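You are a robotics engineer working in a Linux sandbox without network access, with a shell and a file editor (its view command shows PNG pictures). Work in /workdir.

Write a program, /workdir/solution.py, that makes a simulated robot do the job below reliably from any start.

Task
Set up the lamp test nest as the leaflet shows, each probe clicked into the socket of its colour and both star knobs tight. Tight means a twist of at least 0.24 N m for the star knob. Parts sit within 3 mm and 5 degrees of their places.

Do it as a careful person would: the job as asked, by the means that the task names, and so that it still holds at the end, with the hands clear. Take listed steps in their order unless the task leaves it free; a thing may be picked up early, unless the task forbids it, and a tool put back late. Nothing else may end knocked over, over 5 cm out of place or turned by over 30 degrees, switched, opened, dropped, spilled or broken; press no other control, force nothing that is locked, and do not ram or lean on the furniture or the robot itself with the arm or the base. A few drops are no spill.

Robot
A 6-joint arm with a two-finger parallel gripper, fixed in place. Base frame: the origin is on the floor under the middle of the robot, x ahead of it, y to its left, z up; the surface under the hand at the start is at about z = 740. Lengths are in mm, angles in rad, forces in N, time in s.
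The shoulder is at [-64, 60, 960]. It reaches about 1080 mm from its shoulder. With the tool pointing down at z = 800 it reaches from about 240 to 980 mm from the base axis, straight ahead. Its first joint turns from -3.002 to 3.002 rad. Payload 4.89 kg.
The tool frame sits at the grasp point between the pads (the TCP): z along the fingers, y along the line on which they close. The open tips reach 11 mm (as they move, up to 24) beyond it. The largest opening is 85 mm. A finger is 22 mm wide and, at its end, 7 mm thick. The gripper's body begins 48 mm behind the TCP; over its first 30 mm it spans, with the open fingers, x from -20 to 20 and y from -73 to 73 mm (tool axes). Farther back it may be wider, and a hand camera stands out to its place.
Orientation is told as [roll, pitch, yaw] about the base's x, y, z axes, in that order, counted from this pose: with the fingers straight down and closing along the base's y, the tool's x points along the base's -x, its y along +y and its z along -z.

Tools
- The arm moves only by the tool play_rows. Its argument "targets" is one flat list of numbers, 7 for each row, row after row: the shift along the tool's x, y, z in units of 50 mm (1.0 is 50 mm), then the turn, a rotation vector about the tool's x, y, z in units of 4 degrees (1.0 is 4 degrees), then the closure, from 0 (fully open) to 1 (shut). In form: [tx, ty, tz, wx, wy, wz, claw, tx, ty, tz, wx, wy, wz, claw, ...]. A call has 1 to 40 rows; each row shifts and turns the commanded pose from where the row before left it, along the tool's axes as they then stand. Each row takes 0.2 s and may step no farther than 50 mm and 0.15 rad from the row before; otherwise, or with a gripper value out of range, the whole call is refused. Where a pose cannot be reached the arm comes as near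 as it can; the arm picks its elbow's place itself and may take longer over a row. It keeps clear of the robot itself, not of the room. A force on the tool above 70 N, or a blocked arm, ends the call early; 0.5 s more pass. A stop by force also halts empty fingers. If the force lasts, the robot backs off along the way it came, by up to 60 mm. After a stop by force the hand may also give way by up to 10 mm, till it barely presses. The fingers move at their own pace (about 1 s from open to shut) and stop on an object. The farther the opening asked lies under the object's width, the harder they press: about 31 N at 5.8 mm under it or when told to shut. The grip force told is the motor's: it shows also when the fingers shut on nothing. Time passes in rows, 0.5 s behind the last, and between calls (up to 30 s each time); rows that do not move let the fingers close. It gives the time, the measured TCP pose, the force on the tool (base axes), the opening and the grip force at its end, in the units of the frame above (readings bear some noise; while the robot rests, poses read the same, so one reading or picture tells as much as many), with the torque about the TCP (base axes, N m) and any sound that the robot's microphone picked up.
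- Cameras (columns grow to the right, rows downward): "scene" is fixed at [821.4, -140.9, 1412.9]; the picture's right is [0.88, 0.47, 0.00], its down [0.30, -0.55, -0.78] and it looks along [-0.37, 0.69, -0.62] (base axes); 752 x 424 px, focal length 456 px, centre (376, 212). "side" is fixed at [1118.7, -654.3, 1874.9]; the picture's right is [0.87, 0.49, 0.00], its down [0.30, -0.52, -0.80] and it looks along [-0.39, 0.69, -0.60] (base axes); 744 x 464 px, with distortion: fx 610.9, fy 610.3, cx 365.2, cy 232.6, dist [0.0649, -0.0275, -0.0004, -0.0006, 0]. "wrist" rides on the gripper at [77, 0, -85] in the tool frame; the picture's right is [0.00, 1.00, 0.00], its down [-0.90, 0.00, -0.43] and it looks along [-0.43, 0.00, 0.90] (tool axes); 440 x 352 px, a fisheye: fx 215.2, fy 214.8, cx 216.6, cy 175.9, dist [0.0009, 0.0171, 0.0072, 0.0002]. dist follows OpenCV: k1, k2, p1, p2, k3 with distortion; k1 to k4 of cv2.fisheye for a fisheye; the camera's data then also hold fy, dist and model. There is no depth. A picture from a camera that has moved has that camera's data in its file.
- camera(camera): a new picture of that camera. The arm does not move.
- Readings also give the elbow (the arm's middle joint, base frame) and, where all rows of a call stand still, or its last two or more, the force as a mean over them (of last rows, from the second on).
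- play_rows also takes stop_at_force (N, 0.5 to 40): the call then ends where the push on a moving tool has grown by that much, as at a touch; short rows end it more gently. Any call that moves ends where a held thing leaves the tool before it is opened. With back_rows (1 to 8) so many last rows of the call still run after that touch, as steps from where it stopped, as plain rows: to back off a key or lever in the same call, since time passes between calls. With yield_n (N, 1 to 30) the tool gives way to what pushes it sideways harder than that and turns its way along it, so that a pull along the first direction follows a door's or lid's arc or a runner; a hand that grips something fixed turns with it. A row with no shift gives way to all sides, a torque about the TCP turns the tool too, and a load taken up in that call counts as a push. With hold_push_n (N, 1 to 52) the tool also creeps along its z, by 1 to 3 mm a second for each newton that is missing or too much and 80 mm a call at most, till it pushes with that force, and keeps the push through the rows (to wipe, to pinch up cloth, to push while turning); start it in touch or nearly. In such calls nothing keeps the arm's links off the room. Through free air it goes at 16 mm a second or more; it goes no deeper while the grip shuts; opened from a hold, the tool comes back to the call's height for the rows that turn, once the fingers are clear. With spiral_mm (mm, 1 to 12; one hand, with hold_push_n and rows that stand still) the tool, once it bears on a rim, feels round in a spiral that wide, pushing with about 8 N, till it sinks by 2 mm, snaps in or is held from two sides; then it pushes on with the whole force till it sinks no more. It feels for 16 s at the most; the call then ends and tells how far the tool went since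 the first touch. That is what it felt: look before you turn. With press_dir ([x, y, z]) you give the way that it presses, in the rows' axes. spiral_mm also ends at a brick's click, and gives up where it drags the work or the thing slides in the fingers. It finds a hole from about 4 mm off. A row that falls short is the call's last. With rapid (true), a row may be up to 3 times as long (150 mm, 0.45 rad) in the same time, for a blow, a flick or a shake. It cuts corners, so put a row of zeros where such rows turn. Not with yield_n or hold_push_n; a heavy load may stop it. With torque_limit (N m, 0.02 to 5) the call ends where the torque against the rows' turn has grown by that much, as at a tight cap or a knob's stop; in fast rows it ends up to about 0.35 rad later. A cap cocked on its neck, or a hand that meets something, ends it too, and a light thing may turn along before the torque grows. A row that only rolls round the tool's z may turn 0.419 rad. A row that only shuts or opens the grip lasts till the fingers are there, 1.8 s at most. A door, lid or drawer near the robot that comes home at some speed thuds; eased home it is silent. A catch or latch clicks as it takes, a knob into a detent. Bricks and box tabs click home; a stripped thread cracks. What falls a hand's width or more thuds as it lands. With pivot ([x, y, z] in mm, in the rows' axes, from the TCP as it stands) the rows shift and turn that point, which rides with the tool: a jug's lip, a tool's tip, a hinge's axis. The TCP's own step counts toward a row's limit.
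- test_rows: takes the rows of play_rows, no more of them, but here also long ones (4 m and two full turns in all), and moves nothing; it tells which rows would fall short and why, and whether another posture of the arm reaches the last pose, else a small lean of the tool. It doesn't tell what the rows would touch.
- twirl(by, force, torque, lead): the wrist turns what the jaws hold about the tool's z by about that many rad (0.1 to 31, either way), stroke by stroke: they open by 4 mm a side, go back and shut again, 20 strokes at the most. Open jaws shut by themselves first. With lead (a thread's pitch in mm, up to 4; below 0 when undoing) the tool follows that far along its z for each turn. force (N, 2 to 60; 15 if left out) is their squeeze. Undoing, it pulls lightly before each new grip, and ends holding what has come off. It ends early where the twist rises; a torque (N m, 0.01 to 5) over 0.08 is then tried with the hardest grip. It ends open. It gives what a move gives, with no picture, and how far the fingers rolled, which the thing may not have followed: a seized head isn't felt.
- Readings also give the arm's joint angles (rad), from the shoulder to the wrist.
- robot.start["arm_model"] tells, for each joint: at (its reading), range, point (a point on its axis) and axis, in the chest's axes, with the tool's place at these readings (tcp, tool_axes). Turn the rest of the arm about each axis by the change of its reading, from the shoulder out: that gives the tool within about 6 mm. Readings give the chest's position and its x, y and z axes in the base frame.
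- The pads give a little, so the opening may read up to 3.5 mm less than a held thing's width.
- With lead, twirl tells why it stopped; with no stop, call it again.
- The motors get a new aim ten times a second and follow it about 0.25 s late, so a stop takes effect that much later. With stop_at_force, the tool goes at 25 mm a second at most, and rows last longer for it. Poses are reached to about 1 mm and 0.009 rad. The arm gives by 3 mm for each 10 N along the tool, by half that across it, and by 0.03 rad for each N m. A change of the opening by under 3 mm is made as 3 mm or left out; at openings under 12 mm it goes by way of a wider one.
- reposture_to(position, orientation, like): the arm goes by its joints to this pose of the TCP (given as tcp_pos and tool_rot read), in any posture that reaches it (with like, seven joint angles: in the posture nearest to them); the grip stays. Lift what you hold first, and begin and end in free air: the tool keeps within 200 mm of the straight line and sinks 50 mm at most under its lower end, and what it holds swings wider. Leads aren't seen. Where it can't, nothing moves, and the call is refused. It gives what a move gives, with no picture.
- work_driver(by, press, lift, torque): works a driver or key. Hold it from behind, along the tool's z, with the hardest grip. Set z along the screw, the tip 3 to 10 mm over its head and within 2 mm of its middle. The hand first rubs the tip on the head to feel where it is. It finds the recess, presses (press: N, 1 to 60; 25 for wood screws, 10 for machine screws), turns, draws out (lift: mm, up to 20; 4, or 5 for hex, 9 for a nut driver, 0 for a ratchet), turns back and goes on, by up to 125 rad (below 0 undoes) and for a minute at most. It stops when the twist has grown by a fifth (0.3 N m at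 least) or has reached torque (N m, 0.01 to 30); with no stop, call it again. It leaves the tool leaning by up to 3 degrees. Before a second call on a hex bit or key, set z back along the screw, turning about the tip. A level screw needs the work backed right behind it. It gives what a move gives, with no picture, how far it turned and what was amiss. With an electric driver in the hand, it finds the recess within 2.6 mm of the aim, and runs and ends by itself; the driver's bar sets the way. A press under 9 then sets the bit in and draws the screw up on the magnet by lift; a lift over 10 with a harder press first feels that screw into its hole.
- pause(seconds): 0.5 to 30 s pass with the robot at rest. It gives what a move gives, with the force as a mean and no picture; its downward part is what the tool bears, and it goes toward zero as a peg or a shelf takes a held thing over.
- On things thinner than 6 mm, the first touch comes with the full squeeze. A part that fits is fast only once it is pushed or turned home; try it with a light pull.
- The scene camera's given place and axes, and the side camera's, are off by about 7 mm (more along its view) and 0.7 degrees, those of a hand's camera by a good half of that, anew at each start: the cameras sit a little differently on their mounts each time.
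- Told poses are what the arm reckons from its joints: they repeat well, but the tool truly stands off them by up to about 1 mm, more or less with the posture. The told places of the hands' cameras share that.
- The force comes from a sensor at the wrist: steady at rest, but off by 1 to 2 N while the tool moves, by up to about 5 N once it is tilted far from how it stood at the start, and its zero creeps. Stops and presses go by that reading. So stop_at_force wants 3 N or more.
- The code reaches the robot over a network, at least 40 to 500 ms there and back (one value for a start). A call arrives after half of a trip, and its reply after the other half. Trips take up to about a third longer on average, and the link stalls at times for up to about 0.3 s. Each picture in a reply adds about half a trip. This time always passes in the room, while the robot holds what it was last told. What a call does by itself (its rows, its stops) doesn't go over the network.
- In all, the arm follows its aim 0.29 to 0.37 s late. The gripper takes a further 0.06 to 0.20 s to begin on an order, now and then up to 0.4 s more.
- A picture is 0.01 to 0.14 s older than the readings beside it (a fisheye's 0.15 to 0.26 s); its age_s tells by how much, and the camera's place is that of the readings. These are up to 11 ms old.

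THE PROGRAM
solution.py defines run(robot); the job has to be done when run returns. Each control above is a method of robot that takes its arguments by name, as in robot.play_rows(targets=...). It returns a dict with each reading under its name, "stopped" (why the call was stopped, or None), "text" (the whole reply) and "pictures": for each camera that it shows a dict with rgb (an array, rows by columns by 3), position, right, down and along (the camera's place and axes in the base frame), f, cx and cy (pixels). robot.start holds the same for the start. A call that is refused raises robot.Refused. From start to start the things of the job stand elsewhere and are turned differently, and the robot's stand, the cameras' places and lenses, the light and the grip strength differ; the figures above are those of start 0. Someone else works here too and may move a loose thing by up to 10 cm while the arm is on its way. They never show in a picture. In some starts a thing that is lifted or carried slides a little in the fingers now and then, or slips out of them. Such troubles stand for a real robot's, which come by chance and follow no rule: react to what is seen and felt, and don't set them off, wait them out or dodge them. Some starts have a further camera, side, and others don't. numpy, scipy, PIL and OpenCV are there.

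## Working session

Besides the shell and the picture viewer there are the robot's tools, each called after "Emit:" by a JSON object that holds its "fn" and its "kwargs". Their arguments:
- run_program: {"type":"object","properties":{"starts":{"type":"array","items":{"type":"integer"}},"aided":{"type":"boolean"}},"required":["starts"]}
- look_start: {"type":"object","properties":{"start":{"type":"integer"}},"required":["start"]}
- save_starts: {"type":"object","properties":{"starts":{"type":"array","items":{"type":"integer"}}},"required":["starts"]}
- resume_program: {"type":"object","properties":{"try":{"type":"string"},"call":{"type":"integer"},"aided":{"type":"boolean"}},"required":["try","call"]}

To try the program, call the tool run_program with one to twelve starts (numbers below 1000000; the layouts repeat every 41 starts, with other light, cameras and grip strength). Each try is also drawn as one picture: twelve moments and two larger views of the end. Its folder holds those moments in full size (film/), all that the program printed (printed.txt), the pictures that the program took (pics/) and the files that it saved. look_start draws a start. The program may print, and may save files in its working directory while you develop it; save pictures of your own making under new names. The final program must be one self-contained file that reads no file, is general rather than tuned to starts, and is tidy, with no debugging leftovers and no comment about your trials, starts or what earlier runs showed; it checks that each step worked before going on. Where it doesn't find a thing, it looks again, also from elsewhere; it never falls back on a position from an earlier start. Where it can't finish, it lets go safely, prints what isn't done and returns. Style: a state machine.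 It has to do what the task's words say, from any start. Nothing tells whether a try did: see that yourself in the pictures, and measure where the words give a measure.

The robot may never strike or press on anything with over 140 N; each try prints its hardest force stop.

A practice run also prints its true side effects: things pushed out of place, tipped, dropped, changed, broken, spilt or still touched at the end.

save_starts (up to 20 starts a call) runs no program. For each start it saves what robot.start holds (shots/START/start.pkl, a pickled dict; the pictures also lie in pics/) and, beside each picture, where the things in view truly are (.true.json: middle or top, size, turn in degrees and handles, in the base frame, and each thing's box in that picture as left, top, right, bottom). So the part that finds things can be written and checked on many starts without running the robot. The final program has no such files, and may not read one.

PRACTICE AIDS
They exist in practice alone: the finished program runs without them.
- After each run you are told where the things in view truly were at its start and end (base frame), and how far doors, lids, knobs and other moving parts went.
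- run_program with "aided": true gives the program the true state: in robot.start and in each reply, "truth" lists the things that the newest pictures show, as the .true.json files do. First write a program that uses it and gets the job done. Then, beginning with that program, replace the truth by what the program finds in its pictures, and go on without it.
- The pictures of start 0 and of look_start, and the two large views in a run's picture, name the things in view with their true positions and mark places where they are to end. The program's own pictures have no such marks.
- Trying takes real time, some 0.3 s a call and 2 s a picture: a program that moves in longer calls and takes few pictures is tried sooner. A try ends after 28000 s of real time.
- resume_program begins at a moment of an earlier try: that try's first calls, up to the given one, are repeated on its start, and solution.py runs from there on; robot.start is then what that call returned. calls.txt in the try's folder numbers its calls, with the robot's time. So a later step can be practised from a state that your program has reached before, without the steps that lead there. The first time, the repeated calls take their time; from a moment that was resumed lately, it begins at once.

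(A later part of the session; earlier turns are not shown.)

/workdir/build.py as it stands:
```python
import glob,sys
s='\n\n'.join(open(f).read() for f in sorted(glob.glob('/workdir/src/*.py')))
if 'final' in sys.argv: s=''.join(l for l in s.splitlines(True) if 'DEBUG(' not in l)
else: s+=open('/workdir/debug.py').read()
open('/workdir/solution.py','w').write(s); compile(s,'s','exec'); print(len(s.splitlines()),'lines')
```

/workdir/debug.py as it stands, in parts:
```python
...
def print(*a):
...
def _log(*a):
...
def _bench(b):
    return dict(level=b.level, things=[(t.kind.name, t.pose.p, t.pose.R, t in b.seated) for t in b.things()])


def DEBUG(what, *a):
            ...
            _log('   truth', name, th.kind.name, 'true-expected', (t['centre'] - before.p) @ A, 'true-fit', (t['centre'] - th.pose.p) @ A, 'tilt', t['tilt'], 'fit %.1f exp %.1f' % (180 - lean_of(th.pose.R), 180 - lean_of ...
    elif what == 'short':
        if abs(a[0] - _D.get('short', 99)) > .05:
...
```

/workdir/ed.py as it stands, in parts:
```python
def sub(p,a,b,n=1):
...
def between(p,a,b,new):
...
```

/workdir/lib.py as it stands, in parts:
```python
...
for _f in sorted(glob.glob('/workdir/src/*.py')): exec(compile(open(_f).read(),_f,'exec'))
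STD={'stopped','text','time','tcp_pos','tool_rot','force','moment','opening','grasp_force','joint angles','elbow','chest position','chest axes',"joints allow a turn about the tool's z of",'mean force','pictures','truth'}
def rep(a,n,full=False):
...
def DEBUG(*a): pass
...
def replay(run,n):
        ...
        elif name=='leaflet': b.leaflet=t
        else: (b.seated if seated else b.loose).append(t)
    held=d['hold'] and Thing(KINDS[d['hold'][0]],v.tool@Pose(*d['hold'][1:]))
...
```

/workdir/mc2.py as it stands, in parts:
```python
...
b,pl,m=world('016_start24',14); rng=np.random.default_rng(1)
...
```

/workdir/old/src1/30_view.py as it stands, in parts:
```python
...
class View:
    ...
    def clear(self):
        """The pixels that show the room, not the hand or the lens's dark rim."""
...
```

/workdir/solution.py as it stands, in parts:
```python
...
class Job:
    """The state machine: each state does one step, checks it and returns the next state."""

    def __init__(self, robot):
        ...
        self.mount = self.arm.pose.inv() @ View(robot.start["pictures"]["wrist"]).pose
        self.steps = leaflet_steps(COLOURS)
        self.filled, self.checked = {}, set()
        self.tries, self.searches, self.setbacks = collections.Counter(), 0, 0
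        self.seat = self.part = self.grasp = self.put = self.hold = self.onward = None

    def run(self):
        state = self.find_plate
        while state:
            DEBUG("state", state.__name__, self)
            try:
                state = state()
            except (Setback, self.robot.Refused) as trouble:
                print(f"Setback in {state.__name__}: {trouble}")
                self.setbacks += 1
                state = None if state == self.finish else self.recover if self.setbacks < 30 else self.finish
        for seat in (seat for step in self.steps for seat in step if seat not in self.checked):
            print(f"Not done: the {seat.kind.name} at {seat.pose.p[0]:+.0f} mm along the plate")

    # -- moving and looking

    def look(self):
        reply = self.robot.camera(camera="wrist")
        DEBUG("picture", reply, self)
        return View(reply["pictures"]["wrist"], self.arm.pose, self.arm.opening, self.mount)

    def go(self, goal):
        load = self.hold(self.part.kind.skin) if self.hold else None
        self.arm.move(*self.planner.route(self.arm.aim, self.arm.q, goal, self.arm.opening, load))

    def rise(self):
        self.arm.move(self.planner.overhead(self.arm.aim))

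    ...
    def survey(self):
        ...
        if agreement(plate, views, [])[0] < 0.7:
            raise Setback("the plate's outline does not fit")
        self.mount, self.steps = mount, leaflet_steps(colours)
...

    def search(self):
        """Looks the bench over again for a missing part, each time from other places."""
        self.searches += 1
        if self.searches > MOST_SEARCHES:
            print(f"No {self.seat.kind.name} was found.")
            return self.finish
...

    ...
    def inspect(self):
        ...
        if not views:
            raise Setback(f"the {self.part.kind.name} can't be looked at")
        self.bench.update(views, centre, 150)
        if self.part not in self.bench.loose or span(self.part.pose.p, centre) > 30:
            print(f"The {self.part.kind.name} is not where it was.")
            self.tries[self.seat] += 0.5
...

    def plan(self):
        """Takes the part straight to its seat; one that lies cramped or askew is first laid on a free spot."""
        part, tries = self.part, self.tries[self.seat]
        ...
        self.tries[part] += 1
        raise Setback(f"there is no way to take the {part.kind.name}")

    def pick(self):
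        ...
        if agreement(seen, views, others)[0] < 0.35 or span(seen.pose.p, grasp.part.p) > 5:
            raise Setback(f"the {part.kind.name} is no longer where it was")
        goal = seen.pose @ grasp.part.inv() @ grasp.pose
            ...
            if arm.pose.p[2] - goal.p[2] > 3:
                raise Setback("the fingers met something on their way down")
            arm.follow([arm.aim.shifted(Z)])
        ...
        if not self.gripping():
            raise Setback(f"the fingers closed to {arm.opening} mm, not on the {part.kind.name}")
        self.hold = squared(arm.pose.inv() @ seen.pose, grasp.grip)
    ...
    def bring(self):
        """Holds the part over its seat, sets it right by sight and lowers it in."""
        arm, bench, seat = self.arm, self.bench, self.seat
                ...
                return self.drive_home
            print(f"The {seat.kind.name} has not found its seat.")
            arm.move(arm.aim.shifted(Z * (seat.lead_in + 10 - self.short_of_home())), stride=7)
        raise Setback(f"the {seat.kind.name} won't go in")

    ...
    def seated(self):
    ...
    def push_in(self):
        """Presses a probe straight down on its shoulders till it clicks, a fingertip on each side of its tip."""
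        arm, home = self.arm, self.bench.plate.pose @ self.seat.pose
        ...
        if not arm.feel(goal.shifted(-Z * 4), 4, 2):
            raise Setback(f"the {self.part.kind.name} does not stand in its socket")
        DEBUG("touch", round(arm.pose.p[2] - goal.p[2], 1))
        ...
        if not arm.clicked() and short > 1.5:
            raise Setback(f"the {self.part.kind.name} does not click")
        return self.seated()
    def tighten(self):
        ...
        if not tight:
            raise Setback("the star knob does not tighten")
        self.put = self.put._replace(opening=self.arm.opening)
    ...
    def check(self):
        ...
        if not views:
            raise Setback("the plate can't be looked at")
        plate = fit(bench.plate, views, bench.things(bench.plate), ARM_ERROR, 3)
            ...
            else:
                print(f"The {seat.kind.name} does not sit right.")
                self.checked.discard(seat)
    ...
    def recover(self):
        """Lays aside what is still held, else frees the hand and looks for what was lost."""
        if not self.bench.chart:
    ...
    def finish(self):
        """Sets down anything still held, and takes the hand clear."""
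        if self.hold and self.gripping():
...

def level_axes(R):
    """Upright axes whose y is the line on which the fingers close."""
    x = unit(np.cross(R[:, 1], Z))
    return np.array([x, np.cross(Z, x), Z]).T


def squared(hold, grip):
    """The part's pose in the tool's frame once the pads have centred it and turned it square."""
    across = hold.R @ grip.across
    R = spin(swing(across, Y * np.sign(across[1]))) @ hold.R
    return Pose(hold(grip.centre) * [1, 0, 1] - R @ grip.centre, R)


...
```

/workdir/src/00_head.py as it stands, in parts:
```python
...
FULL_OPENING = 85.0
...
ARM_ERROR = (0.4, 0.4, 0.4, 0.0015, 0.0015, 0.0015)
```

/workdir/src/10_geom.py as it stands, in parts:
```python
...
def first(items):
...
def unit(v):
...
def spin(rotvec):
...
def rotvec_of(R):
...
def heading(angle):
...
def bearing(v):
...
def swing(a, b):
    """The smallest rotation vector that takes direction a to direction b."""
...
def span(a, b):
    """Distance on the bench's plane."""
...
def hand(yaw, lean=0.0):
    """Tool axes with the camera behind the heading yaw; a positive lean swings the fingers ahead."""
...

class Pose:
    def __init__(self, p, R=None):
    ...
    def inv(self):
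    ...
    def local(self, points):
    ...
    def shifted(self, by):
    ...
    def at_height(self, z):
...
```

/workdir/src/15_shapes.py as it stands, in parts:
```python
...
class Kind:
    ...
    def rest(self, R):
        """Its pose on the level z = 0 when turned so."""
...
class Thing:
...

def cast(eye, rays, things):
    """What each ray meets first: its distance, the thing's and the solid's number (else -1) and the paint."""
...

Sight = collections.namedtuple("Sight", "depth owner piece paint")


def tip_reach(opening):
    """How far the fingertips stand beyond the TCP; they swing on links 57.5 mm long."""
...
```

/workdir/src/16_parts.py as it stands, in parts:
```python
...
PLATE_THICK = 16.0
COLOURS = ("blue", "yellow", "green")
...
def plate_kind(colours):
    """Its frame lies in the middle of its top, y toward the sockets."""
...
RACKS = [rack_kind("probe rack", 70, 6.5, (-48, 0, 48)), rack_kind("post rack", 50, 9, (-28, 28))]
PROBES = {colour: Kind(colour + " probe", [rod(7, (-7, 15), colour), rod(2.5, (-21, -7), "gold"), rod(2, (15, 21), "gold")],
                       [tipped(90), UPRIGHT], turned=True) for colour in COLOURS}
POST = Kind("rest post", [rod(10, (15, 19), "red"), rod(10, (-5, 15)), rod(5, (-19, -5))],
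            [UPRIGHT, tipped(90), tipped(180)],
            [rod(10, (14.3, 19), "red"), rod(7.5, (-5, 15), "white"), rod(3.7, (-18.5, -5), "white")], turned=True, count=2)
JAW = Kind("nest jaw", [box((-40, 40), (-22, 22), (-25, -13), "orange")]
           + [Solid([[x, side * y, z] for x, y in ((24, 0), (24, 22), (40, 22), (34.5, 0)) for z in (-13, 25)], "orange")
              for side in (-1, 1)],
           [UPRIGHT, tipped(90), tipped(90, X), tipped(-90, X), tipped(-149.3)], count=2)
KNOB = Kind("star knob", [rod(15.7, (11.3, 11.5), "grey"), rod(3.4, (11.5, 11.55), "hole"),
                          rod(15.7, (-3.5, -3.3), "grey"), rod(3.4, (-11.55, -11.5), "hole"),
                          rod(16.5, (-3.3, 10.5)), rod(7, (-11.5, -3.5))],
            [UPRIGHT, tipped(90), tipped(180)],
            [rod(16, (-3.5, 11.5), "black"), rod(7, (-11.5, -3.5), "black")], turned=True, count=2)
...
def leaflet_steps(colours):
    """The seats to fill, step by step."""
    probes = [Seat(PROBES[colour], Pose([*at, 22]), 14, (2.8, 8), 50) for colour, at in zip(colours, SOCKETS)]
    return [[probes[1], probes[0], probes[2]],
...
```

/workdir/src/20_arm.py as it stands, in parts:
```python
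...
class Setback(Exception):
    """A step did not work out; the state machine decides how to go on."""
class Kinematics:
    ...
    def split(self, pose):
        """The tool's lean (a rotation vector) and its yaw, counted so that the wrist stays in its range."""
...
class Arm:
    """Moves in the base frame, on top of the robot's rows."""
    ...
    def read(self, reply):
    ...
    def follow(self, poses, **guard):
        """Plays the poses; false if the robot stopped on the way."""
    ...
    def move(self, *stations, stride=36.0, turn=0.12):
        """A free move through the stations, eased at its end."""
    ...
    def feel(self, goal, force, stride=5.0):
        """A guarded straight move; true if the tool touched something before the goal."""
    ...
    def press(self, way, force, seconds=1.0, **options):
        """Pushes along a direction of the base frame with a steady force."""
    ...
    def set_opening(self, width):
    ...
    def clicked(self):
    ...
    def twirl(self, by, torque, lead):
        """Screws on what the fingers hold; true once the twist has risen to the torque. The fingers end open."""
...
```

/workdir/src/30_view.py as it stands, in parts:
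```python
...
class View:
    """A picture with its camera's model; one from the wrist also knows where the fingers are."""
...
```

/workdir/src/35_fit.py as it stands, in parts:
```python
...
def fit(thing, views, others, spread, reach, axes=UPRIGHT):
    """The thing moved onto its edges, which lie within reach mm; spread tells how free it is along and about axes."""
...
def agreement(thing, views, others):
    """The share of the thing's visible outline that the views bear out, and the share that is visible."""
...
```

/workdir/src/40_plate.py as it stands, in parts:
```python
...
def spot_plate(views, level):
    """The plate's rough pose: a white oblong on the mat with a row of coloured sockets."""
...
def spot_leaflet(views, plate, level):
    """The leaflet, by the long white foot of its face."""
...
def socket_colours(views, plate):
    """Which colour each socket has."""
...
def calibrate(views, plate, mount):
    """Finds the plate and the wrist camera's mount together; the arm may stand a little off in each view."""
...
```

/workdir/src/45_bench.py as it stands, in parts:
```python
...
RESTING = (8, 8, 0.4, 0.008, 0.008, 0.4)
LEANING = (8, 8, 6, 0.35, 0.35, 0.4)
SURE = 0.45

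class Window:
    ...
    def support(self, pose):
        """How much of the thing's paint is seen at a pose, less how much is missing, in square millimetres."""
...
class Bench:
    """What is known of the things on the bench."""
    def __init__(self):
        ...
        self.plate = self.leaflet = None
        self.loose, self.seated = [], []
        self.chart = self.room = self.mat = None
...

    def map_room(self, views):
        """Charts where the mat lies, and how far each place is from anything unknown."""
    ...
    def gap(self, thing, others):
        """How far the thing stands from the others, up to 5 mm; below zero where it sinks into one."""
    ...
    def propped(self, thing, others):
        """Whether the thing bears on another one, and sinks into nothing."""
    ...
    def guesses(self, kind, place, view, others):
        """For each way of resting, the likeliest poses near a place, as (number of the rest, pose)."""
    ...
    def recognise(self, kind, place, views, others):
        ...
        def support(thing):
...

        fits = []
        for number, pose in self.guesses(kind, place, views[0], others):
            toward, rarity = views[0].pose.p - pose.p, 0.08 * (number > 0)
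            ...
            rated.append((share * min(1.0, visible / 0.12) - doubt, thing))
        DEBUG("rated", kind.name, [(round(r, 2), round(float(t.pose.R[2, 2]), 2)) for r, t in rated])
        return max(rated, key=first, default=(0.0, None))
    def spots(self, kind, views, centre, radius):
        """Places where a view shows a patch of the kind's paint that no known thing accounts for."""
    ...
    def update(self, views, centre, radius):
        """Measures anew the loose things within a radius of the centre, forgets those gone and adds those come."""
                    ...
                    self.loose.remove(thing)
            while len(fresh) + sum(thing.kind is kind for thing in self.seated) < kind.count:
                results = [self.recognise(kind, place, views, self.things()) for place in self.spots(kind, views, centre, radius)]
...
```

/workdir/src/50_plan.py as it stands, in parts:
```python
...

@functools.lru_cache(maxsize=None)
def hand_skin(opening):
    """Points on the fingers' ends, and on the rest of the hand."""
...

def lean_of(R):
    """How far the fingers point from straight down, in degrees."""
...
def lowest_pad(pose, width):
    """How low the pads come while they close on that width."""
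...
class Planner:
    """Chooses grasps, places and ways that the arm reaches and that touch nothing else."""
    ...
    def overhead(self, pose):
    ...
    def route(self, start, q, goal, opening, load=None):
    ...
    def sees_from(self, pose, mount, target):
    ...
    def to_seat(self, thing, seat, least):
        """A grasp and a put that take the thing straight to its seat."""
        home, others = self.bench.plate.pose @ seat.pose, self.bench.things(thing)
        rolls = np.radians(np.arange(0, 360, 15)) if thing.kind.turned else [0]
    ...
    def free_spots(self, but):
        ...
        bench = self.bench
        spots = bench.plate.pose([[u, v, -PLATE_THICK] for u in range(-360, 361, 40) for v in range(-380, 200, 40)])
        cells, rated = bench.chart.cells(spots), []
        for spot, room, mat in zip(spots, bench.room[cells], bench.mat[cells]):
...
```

```bash
cd /workdir; cat ed.py; python3 - <<'E'
from ed import *
sub('/workdir/src/50_plan.py','''        spots = bench.plate.pose([[u, v, -PLATE_THICK] for u in range(-360, 361, 40) for v in range(-380, 200, 40)])
''','''        spots = bench.plate.pose([[u, v, 0] for u in range(-360, 361, 40) for v in range(-380, 200, 40)])
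        spots[:, 2] = bench.level
''')
E
python3 mc2.py
```

```text
def sub(p,a,b,n=1):
    p='/workdir/'+p; s=open(p).read(); assert s.count(a)>=1,(p,a); open(p,'w').write(s.replace(a,b,n))
def between(p,a,b,new):
    p='/workdir/'+p; s=open(p).read(); i=s.index(a); j=s.index(b,i) if b else len(s); open(p,'w').write(s[:i]+new+s[j:])
rest post 1 2s seat c2.2 lean55 o34 w20 > c0.8 lean35 o34 w20 tilt 0
rest post 1 1s seat c2.0 lean45 o34 w20 > c1.9 lean45 o34 w20 tilt 0
rest post 2 3s aside c0.5 lean0 o34 w20 > c0.0 lean0 o34 w20 tilt 180 | aside c0.6 lean0 o34 w20 > c0.0 lean0 o34 w20 tilt 180 | aside c0.6 lean0 o34 w20 > c0.0 lean0 o34 w20 tilt 180 | aside c0.6 lean0 o34 w20 > c0.0 lean0 o34 w20 tilt 180 | aside c0.6 lean0 o34 w20 > c0.0 lean0 o34 w20 tilt 180
rest post 2 3s aside c0.5 lean0 o34 w20 > c0.0 lean0 o34 w20 tilt 180 | aside c0.6 lean0 o34 w20 > c0.0 lean0 o34 w20 tilt 180 | aside c0.6 lean0 o34 w20 > c0.0 lean0 o34 w20 tilt 180 | aside c0.6 lean0 o34 w20 > c0.0 lean0 o34 w20 tilt 180 | aside c0.6 lean0 o34 w20 > c0.0 lean0 o34 w20 tilt 180
nest jaw 1 0s seat c2.5 lean55 o58 w44 > c1.1 lean35 o58 w44 tilt 0
nest jaw 1 1s aside c1.8 lean45 o58 w44 > c1.3 lean45 o58 w44 tilt 0 | seat c1.1 lean0 o58 w44 > c0.3 lean0 o58 w44 tilt 0
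nest jaw 2 0s seat c3.7 lean55 o24 w14 > c1.2 lean35 o24 w14 tilt 0
nest jaw 2 1s aside c3.8 lean35 o28 w14 > c2.0 lean55 o28 w14 tilt 0 | seat c1.1 lean0 o58 w44 > c0.3 lean0 o58 w44 tilt 0
nest jaw 3 1s aside c3.8 lean35 o28 w14 > c2.0 lean55 o28 w14 tilt 0 | seat c1.1 lean0 o58 w44 > c0.3 lean0 o58 w44 tilt 0
nest jaw 3 0s seat c3.7 lean55 o24 w14 > c1.6 lean35 o24 w14 tilt 0
nest jaw 4 0s aside c1.9 lean55 o58 w44 > c1.3 lean44 o58 w44 tilt 112 | seat c2.3 lean55 o58 w44 > c1.1 lean35 o58 w44 tilt 0
nest jaw 4 0s aside c1.6 lean45 o58 w44 > c2.2 lean54 o58 w44 tilt 112 | seat c2.4 lean55 o58 w44 > c1.1 lean35 o58 w44 tilt 0
star knob 1 1s aside c1.2 lean45 o48 w34 > c1.3 lean45 o48 w34 tilt 0 | seat c0.4 lean0 o48 w34 > c0.0 lean0 o48 w34 tilt 0
star knob 1 1s aside c1.2 lean45 o48 w34 > c1.3 lean45 o48 w34 tilt 0 | seat c0.4 lean0 o48 w34 > c0.0 lean0 o48 w34 tilt 0
star knob 2 1s aside c1.5 lean35 o48 w34 > c2.3 lean55 o48 w34 tilt 90 | aside c1.2 lean45 o48 w34 > c1.3 lean45 o48 w34 tilt 0 | seat c0.4 lean0 o48 w34 > c0.0 lean0 o48 w34 tilt 0
star knob 2 1s aside c1.5 lean35 o48 w34 > c2.3 lean55 o48 w34 tilt 90 | aside c1.2 lean45 o48 w34 > c1.3 lean45 o48 w34 tilt 0 | seat c0.4 lean0 o48 w34 > c0.0 lean0 o48 w34 tilt 0Traceback (most recent call last):
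  File "<stdin>", line 2, in <module>
  File "/workdir/ed.py", line 2, in sub
    p='/workdir/'+p; s=open(p).read(); assert s.count(a)>=1,(p,a); open(p,'w').write(s.replace(a,b,n))
                       ~~~~^^^
FileNotFoundError: [Errno 2] No such file or directory: '/workdir//workdir/src/50_plan.py'
```

```bash
cd /workdir; python3 - <<'E'
from ed import *
sub('src/50_plan.py','''        spots = bench.plate.pose([[u, v, -PLATE_THICK] for u in range(-360, 361, 40) for v in range(-380, 200, 40)])
''','''        spots = bench.plate.pose([[u, v, 0] for u in range(-360, 361, 40) for v in range(-380, 200, 40)])
        spots[:, 2] = bench.level
''')
E
python3 mc2.py | head -4
```

```text
rest post 1 2s seat c2.2 lean55 o34 w20 > c0.8 lean35 o34 w20 tilt 0
rest post 1 1s seat c2.0 lean45 o34 w20 > c1.9 lean45 o34 w20 tilt 0
rest post 2 2s aside c2.1 lean35 o34 w20 > c2.3 lean55 o34 w20 tilt 90 | seat c2.1 lean55 o34 w20 > c1.0 lean35 o34 w20 tilt 0
rest post 2 2s aside c2.1 lean35 o34 w20 > c2.3 lean55 o34 w20 tilt 90 | seat c2.1 lean55 o34 w20 > c1.0 lean35 o34 w20 tilt 0
```

```bash
cd /workdir; cp -r src old/src17; python3 - <<'E'
from ed import *
# ---- geometry / shapes tidy
sub('src/10_geom.py','''class Pose:''','''def level_axes(R):
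    """Upright axes whose y is the line on which the fingers close."""
    x = unit(np.cross(R[:, 1], Z))
    return np.array([x, np.cross(Z, x), Z]).T


def lean_of(R):
    """How far the fingers point from straight down, in degrees."""
    return math.degrees(math.acos(np.clip(-R[2, 2], -1, 1)))


class Pose:''')
between('src/50_plan.py','def lean_of(R):','@functools.lru_cache(maxsize=None)\ndef pad_corners','')
sub('src/15_shapes.py','''Sight = collections.namedtuple("Sight", "depth owner piece paint")


''','')
sub('src/15_shapes.py','''def cast(eye''','''Sight = collections.namedtuple("Sight", "depth owner piece paint")


def cast(eye''')
sub('src/16_parts.py','(2.8, 8), 50)','(2.3, 7), 50)')
# ---- bench
sub('src/45_bench.py','''SURE = 0.45''','''SEATED = (2, 2, 4, 0.02, 0.02, 0.05)
SURE = 0.45''')
between('src/45_bench.py','''        self.loose, self.seated = [], []''','    def map_room','''        self.steps = leaflet_steps(COLOURS)
        self.loose, self.seated = [], {}
        self.chart = self.room = self.mat = None

    def things(self, *but):
        known = [self.plate, self.leaflet, *self.loose, *self.seated.values()]
        return [thing for thing in known if thing and thing not in but]

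    def seats(self):
        return [seat for step in self.steps for seat in step]

    def home(self, seat):
        return self.plate.pose @ seat.pose

    def stands_in(self, part, seat):
        """Whether a loose part has found its way into the seat."""
        off = self.home(seat).inv() @ part.pose
        square = off.R[2, 2] > 0.98 and (part.kind.turned or off.R[0, 0] > 0.98)
        return part.kind is seat.kind and square and math.hypot(*off.p[:2]) < 3

    def sits_right(self, seat, views, limit):
        """Whether the views show the seat's part square in its place, within so many millimetres."""
        plate = fit(self.plate, views, self.things(self.plate), ARM_ERROR, 3)
        home, others = plate.pose @ seat.pose, [plate, *self.things(self.seated[seat], self.plate)]
        seen = fit(Thing(seat.kind, home), views, others, SEATED, 6)
        DEBUG("fit", "check", seen, home, views, others)
        off = home.inv() @ seen.pose
        near = np.linalg.norm(off.p + OUTLINE_SAG * Z) < limit and np.linalg.norm(rotvec_of(off.R)) < 0.08
        return near and agreement(seen, views, others)[0] > 0.4

''')
sub('src/45_bench.py','SURE = 0.45','OUTLINE_SAG = 0.8\nSURE = 0.45')
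between('src/45_bench.py','''        fits = []
''','''        DEBUG("rated"''','''        def sinking(thing):
            return np.clip(-0.06 * (self.gap(thing, others) + 1.5), 0, 0.15)

        fits = []
        for number, pose in self.guesses(kind, place, views[0], others):
            toward, rarity = views[0].pose.p - pose.p, 0.08 * (number > 0)
            levels = [Thing(kind, pose.shifted(toward / toward[2] * lift)) for lift in (0, 10, PLATE_THICK, 28)]
            guess = max(levels[:1] + [thing for thing in levels[1:] if self.propped(thing, others)], key=support)
            resting = fit(guess, views, others, RESTING, 5)
            fits.append((rarity + sinking(resting), resting))
            crowded = min(other.distance(guess.pose.p[None], 99) for other in others) < kind.radius + 5
            if crowded and kind not in RACKS and len(views) > 1:
                leaning = fit(guess, views, others, LEANING, 6)
                if self.propped(leaning, others):
                    fits.append((rarity + 0.04 + sinking(leaning), leaning))
        for seat in self.seats():
            if seat.kind is kind and seat not in self.seated and span(self.home(seat).p, place) < 25:
                standing = Thing(kind, self.home(seat).shifted(Z * np.mean(seat.caught)))
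                fits.append((0.0, fit(standing, views, others, SEATED, 6)))
        rated, areas = [], [support(thing) for _, thing in fits]
        for (doubt, thing), area in zip(fits, areas):
            share, visible = agreement(thing, views, others)
            most = max(rival for rival, (_, other) in zip(areas, fits) if other.solids is thing.solids)
            rated.append((share * min(1.0, visible / 0.12) - doubt - 0.5 * (1 - area / max(most, 1)), thing))
''')
sub('src/45_bench.py','for thing in self.seated) < kind.count','for thing in self.seated.values()) < kind.count')
sub('src/50_plan.py','home, others = self.bench.plate.pose @ seat.pose, self.bench.things(thing)','home, others = self.bench.home(seat), self.bench.things(thing)')
sub('lib.py',"else: (b.seated if seated else b.loose).append(t)","elif seated: b.seated[min(b.seats(),key=lambda s:np.linalg.norm(b.home(s).p-t.pose.p))]=t\n        else: b.loose.append(t)")
sub('debug.py','t in b.seated)','t in b.seated.values())')
for f in ('mc.py','mc2.py'):
    s=open(f).read(); print([l for l in s.splitlines() if 'seated' in l])
E
cat > src/60_job.py <<'E'
# ---------------------------------------------------------------- the job

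OVERVIEWS = [(-300, -110), (-290, 120), (0, 110), (290, 110), (310, -110), (0, -130)]
CLOSER_VIEWS = [(u, v * side) for side, u in zip((1, -1, 1, -1, 1), range(-440, 441, 220)) for v in (-230, -40, 150)]
PLATE_VIEWS = [(230, 0, 0), (210, 0, 20), (230, -90, 0), (240, 0, -22), (230, 90, 0), (250, 90, -20)]
BEFORE_PICK = (3, 3, 0.2, 0.003, 0.003, 0.08)
IN_HAND = (0.3, 0.4, 2.5, 0.01, 0.05, 0.02)
STRADDLE = 8.0
PROBE_PUSHES = (14, 18, 22, 26, 30, 35, 41, 47, 52)
KNOB_TORQUE = 0.36
KNOB_LEAD = 1.25
MOST_TRIES = 8
MOST_SEARCHES = 4
MOST_SETBACKS = 40


def squared(hold, grip):
    """The part's pose in the tool's frame once the pads have centred it and turned it square."""
    across = hold.R @ grip.across
    R = spin(swing(across, Y * np.sign(across[1]))) @ hold.R
    return Pose(hold(grip.centre) * [1, 0, 1] - R @ grip.centre, R)


class Job:
    """The state machine: each state does one step, checks it and returns the next state."""

    def __init__(self, robot):
        self.robot, self.arm, self.bench = robot, Arm(robot), Bench()
        self.planner = Planner(self.arm.kin, self.bench)
        self.mount = self.arm.pose.inv() @ View(robot.start["pictures"]["wrist"]).pose
        self.checked = set()
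        self.tries, self.searches, self.setbacks = collections.Counter(), 0, 0
        self.seat = self.part = self.grasp = self.put = self.hold = self.onward = None

    def run(self):
        state = self.find_plate
        while state:
            DEBUG("state", state.__name__, self)
            try:
                state = state()
            except Exception as trouble:
                DEBUG("trouble", trouble)
                print(f"Setback in {state.__name__}: {trouble}")
                self.setbacks += 1
                state = None if state == self.finish else self.recover if self.setbacks < MOST_SETBACKS else self.finish
        undone = [seat for seat in self.bench.seats() if seat not in self.checked]
        for seat in undone:
            print(f"Not done: the {seat.kind.name} at {seat.pose.p[0]:+.0f} mm along the plate")
        if not undone:
            print("The nest is set up.")

    # -- moving and looking

    def look(self):
        reply = self.robot.camera(camera="wrist")
        DEBUG("picture", reply, self)
        return View(reply["pictures"]["wrist"], self.arm.pose, self.arm.opening, self.mount)

    def go(self, goal):
        load = self.hold(self.part.kind.skin) if self.hold else None
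        self.arm.move(*self.planner.route(self.arm.aim, self.arm.q, goal, self.arm.opening, load))

    def rise(self):
        self.arm.move(self.planner.overhead(self.arm.aim))

    def yaw(self):
        return self.arm.kin.split(self.arm.aim)[1]

    def plate_yaw(self):
        return bearing(self.bench.plate.pose.R[:, 1])

    def look_at(self, target, distance, yaw, sideways=(0,)):
        views = []
        for pose in self.planner.vantage(self.mount, target, distance, yaw, sideways):
            if views:
                self.arm.move(pose)
            else:
                self.go(pose)
            views.append(self.look())
        return views

    def look_over(self, places, distance, turn):
        targets = self.bench.plate.pose([[u, v, -PLATE_THICK] for u, v in places])
        return [view for target in targets for view in self.look_at(target, distance, self.plate_yaw() + turn)]

    # -- the part in the hand

    def gripping(self):
        return max(self.grasp.grip.width - 4, 2) < self.arm.opening < self.grasp.grip.width + 3

    def sight_hold(self):
        """Measures how the part sits in the fingers now; gives the plate's pose as seen from here."""
        arm, bench = self.arm, self.bench
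        if not self.gripping():
            raise Setback(f"the {self.part.kind.name} has left the fingers")
        views = [self.look()]
        held = fit(Thing(self.part.kind, arm.pose @ self.hold), views, bench.things(), IN_HAND, 5, level_axes(arm.pose.R))
        DEBUG("fit", "hand", held, arm.pose @ self.hold, views, bench.things())
        self.hold = arm.pose.inv() @ held.pose
        return fit(bench.plate, views, [held, *bench.things(bench.plate)], ARM_ERROR, 3).pose

    def short_of_home(self):
        short = self.bench.home(self.seat).local(self.arm.pose(self.hold.p))[2]
        DEBUG("short", short)
        return short

    def let_go(self):
        self.part.pose = self.arm.pose @ self.hold
        self.bench.loose.append(self.part)
        self.hold = None
        self.arm.set_opening(self.put.opening)
        self.arm.move(self.arm.aim.shifted(Z * 20), stride=7)
        self.rise()

    # -- states: getting to know the bench

    def find_plate(self):
        """Finds the plate in the fixed cameras' pictures, else by looking round with the wrist's."""
        self.arm.set_opening(FULL_OPENING)
        self.rise()
        fixed = [View(picture) for name, picture in self.robot.start["pictures"].items() if name != "wrist"]
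        pose = None if self.setbacks else spot_plate(fixed, self.bench.level)
        for yaw in np.radians([45, 15, 75, -15, -45]):
            if pose is None:
                target = self.arm.kin.foot * [1, 1, 0] + heading(yaw) * 650 + Z * self.bench.level
                pose = spot_plate(self.look_at(target, 450, yaw), self.bench.level)
        if pose is None:
            raise Setback("the plate was not found")
        self.bench.plate = Thing(plate_kind(COLOURS), pose)
        return self.survey

    def survey(self):
        """Measures the plate, the wrist camera's mount, the leaflet and the loose things."""
        bench = self.bench
        overviews = self.look_over(OVERVIEWS, 410, 0.4 * self.setbacks)
        bench.leaflet = spot_leaflet(overviews, bench.plate, bench.level)
        if not bench.leaflet:
            raise Setback("the leaflet was not found")
        views = []
        for distance, turn, lean in PLATE_VIEWS:
            pose = self.planner.gaze(self.mount, bench.plate.pose.p, distance, self.plate_yaw() + math.radians(turn), lean)
            if self.planner.sees_from(pose, self.mount, bench.plate.pose.p):
                self.go(pose)
                views.append(self.look())
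        plate, mount = calibrate(views + overviews, bench.plate, self.mount)
        colours = socket_colours(views, plate.pose)
        plate = Thing(plate_kind(colours), plate.pose)
        DEBUG("plate", agreement(plate, views, [])[0], len(views), colours)
        if agreement(plate, views, [])[0] < 0.7:
            raise Setback("the plate's outline does not fit")
        self.mount, bench.steps = mount, leaflet_steps(colours)
        bench.plate, bench.level = plate, plate.pose.p[2] - PLATE_THICK
        bench.leaflet = spot_leaflet(overviews, plate, bench.level) or bench.leaflet
        bench.update(views + overviews, plate.pose.p, 750)
        bench.map_room(views + overviews)
        return self.choose

    def search(self):
        """Looks the bench over again for a missing part, each time from other places."""
        self.searches += 1
        if self.searches > MOST_SEARCHES:
            print(f"No {self.seat.kind.name} was found.")
            return self.finish
        if self.searches == 1:
            views = self.look_over(OVERVIEWS, 330, 0.0)
        else:
            views = self.look_over(CLOSER_VIEWS, 240, (0.9, -0.9, 0.0)[self.searches % 3])
        self.bench.update(views, self.bench.plate.pose.p, 750)
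        return self.choose

    # -- states: one part after the other

    def choose(self):
        """The next seat of the leaflet's present step and a part for it; what lies on the plate goes first."""
        bench = self.bench
        step = next((step for step in bench.steps if not self.checked.issuperset(step)), None)
        if step is None:
            return self.finish
        empty = [seat for seat in step if seat not in bench.seated]
        if not empty:
            return self.check

        def rank(pair):
            seat, part = pair
            on_plate = bench.plate.distance(part.pose.p[None] * [1, 1, 0] + Z * (bench.level + 8), 1) < 0
            way = span(part.pose.p, bench.home(seat).p)
            return (self.tries[part], not on_plate, not bench.stands_in(part, seat), self.tries[seat] // 2,
                    empty.index(seat) + way / 400)

        pairs = [(seat, part) for seat in empty for part in bench.loose if part.kind is seat.kind]
        if not pairs:
            self.seat = empty[0]
            return self.search
        self.seat, self.part = min(pairs, key=rank)
        self.searches = 0
        return self.inspect if self.tries[self.seat] < MOST_TRIES else self.finish

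    def inspect(self):
        """Measures the part and its neighbours from close by."""
        centre = self.part.pose.p
        views = self.look_at(centre, 190, self.yaw() + 0.8 * self.tries[self.seat], (-45, 45))
        if not views:
            raise Setback(f"the {self.part.kind.name} can't be looked at")
        self.bench.update(views, centre, 150)
        if self.part not in self.bench.loose or span(self.part.pose.p, centre) > 30:
            print(f"The {self.part.kind.name} is not where it was.")
            self.tries[self.seat] += 0.5
            return self.choose
        return self.plan

    def plan(self):
        """Takes the part straight to its seat; one that lies cramped or askew is first laid on a free spot."""
        part, tries = self.part, self.tries[self.seat]
        if part.kind in PROBES.values() and self.bench.stands_in(part, self.seat) and tries % 3 < 2:
            return self.push_in
        askew = min(abs(rest.R[2, 2] - part.pose.R[2, 2]) for rest in part.kind.rests) > 0.06
        for least in (0.8, -1.5):
            direct = self.planner.to_seat(part, self.seat, least)
            cost = direct[0].cost + 3 * askew if direct else math.inf
            aside = self.planner.aside(part, least) if cost > 3.2 else None
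            if aside and (not direct or aside[0].cost < cost - 1 and tries < 4):
                (self.grasp, self.put), self.onward = aside, self.lay_aside
                return self.pick
            if direct:
                (self.grasp, self.put), self.onward = direct, self.bring
                return self.pick
        self.tries[part] += 1
        raise Setback(f"there is no way to take the {part.kind.name}")

    def pick(self):
        """Sees from just above that the part is still there, and grips it."""
        arm, bench, part, grasp = self.arm, self.bench, self.part, self.grasp
        arm.set_opening(grasp.opening)
        self.go(grasp.pose.shifted(Z * max(bench.level + 58 - lowest_pad(grasp.pose, grasp.grip.width), 35)))
        views, others = [self.look()], bench.things(part)
        seen = fit(Thing(part.kind, grasp.part), views, others, BEFORE_PICK, 5)
        DEBUG("fit", "pick", seen, grasp.part, views, others)
        if agreement(seen, views, others)[0] < 0.35 or span(seen.pose.p, grasp.part.p) > 5:
            raise Setback(f"the {part.kind.name} is no longer where it was")
        goal = seen.pose @ grasp.part.inv() @ grasp.pose
        arm.move(goal.at_height(arm.aim.p[2]))
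        if arm.feel(goal, 5):
            if arm.pose.p[2] - goal.p[2] > 3:
                raise Setback("the fingers met something on their way down")
            arm.follow([arm.aim.shifted(Z)])
        arm.set_opening(0)
        if not self.gripping():
            raise Setback(f"the fingers closed to {arm.opening} mm, not on the {part.kind.name}")
        self.hold = squared(arm.pose.inv() @ seen.pose, grasp.grip)
        bench.loose.remove(part)
        if self.onward == self.bring and part.kind not in PROBES.values() and bench.stands_in(part, self.seat) \
                and self.tries[self.seat] % 3 < 2:
            return self.drive_home
        return self.onward

    def lay_aside(self):
        """Sets the part down on a free spot, to be taken up better."""
        goal = self.put.part @ self.hold.inv()
        self.go(goal.shifted(Z * 25))
        if not self.gripping():
            raise Setback(f"the {self.part.kind.name} has left the fingers")
        self.arm.feel(goal.shifted(-Z * 3), 4, 3)
        self.let_go()
        self.tries[self.seat] += 0.5
        return self.inspect

    def bring(self):
        """Holds the part over its seat, sets it right by sight and lowers it in."""
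        arm, seat = self.arm, self.seat
        self.go((self.put.part @ self.hold.inv()).shifted(Z * (seat.lead_in + 10)))
        low, high = seat.caught
        for spiral in (3, 5):
            plate = self.sight_hold()
            goal = plate @ self.bench.plate.pose.inv() @ self.put.part @ self.hold.inv()
            arm.heard = ""
            arm.move(goal.shifted(Z * (seat.lead_in + 7)))
            arm.feel(goal.shifted(-Z * 2), 5, 2)
            self.sight_hold()
            if self.short_of_home() > high:
                arm.press(-Z, 10, spiral_mm=spiral)
                self.sight_hold()
            if low <= self.short_of_home() <= high or arm.clicked():
                return self.drive_home
            print(f"The {seat.kind.name} has not found its seat.")
            arm.move(arm.aim.shifted(Z * (seat.lead_in + 10 - self.short_of_home())), stride=7)
        raise Setback(f"the {seat.kind.name} won't go in")

    def drive_home(self):
        """Presses the part down in its seat and lets go of it."""
        arm, kind = self.arm, self.seat.kind
        if kind is KNOB:
            return self.tighten
        arm.press(-Z, 12)
        for force in (24, 36):
            if kind in (POST, JAW) and self.short_of_home() > 1.5:
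                arm.press(-Z, force, yield_n=2)
        arm.press(-Z, 3, 0.6)
        DEBUG("pressed", round(self.short_of_home(), 1))
        self.let_go()
        return self.note_seated if kind in (POST, JAW) or arm.clicked() else self.push_in

    def push_in(self):
        """Presses a probe straight down on its shoulders till it clicks, a fingertip on each side of its tip."""
        arm, home = self.arm, self.bench.home(self.seat)
        goal = Pose(home([0, 0, 15 + tip_reach(STRADDLE)]), hand(self.plate_yaw()))
        arm.set_opening(STRADDLE)
        self.go(goal.shifted(Z * 20))
        arm.heard = ""
        if not arm.feel(goal.shifted(-Z * 4), 4, 2):
            raise Setback(f"the {self.part.kind.name} does not stand in its socket")
        DEBUG("touch", round(arm.pose.p[2] - goal.p[2], 1))
        for force in PROBE_PUSHES:
            if not arm.clicked():
                arm.press(-Z, force, yield_n=1)
        arm.press(-Z, 3, 0.6)
        short = arm.pose.p[2] - goal.p[2]
        DEBUG("touch", round(short, 1))
        arm.follow([arm.aim.shifted(Z * up) for up in (5, 10, 15, 20)])
        self.rise()
        if not arm.clicked() and short > 1.5:
            raise Setback(f"the {self.part.kind.name} does not click")
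        return self.note_seated

    def tighten(self):
        """Screws the star knob down till the twist is well over what counts as tight."""
        tight = any(self.arm.twirl(25.0, KNOB_TORQUE, KNOB_LEAD) for _ in range(3))
        DEBUG("twirled", round(self.short_of_home(), 1))
        self.let_go()
        if not tight:
            raise Setback("the star knob does not tighten")
        return self.note_seated

    def note_seated(self):
        self.part.pose = self.bench.home(self.seat)
        self.bench.loose.remove(self.part)
        self.bench.seated[self.seat] = self.part
        return self.choose

    def check(self):
        """Measures the parts put in so far, from up to three sides; one that is not right counts as loose again."""
        bench = self.bench
        clamped = any(seat.kind is KNOB for seat in bench.seated)
        doubtful, views = [seat for seat in bench.seated if not (seat.kind is JAW and clamped)], []
        for turn in (0.0, 0.9, -0.9):
            if doubtful:
                views += self.look_at(bench.plate.pose.p, 200, self.plate_yaw() + turn, (-80, 0, 80))
                doubtful = [seat for seat in doubtful
                            if not views or not bench.sits_right(seat, views, 4 if seat in self.checked else 2.6)]
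        if not views:
            raise Setback("the plate can't be looked at")
        for seat in doubtful:
            print(f"The {seat.kind.name} does not sit right.")
            self.tries[seat] += 1
            bench.loose.append(bench.seated.pop(seat))
        self.checked = set(bench.seated)
        return self.choose

    # -- states: trouble and the end

    def recover(self):
        """Lays aside what is still held, else frees the hand and looks for what was lost."""
        if not self.bench.chart:
            return self.find_plate if self.setbacks < 4 else self.finish
        self.tries[self.seat] += 1
        if self.hold:
            self.arm.follow([self.arm.aim] * 4)
        if self.hold and self.gripping():
            self.rise()
            kind, spots, others = self.part.kind, self.planner.free_spots(None)[:3], self.bench.things()
            held = self.grasp._replace(pose=self.arm.pose, part=self.arm.pose @ self.hold)
            puts = (self.planner.put_aside(held, kind, rest, spots, others) for rest in resting_order(kind))
            self.put = next(filter(None, puts), None)
            return self.lay_aside if self.put and self.tries[self.seat] < MOST_TRIES + 2 else self.finish
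        lost, self.hold = self.hold, None
        if self.arm.closure == 1:
            self.arm.set_opening(max(self.grasp.opening, self.arm.opening + 5))
        self.rise()
        if lost:
            below = self.arm.pose.at_height(self.bench.level).p
            self.bench.update(self.look_at(below, 260, self.yaw(), (-60, 60)), below, 260)
        return self.choose

    def finish(self):
        """Sets down anything still held, and takes the hand clear."""
        if self.hold and self.gripping():
            self.arm.feel(self.arm.aim.at_height(self.bench.level + 10), 4)
            self.arm.set_opening(self.grasp.opening)
        self.hold = None
        self.rise()
        self.arm.move(self.arm.aim.shifted(Z * 60))
        return None


def run(robot):
    Job(robot).run()
E
python3 - <<'E'
from ed import *
sub('debug.py',"    elif what == 'short':","""    elif what == 'trouble':
        if not isinstance(a[0], Setback):
            import traceback
            _log(traceback.format_exc())
    elif what == 'short':""")
E
python3 build.py
```

```text
['    b.seated=[Thing(s.kind,P@s.pose) for st in steps[:si+1] for s in st if s is not seat]']
['    b.seated=[Thing(s.kind,P@s.pose) for st in steps[:si+1] for s in st if s is not seat]']
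1752 lines
```

```bash
cd /workdir; python3 - <<'E'
from ed import *
sub('src/60_job.py','''        DEBUG("twirled", round(self.short_of_home(), 1))
''','''        DEBUG("twirled", round(self.short_of_home(), 1))
        self.put = self.put._replace(opening=max(self.arm.opening, self.grasp.grip.width + 5))
''')
for f in ('mc.py','mc2.py'): sub(f,'b.seated=[Thing(s.kind,P@s.pose) for st in steps[:si+1] for s in st if s is not seat]','b.seated={s:Thing(s.kind,P@s.pose) for st in steps[:si+1] for s in st if s is not seat}')
E
python3 build.py; cp solution.py old/dev17.py; python3 -m pyflakes solution.py 2>&1 | head
```

```text
1753 lines
python3.13: No module named pyflakes
```

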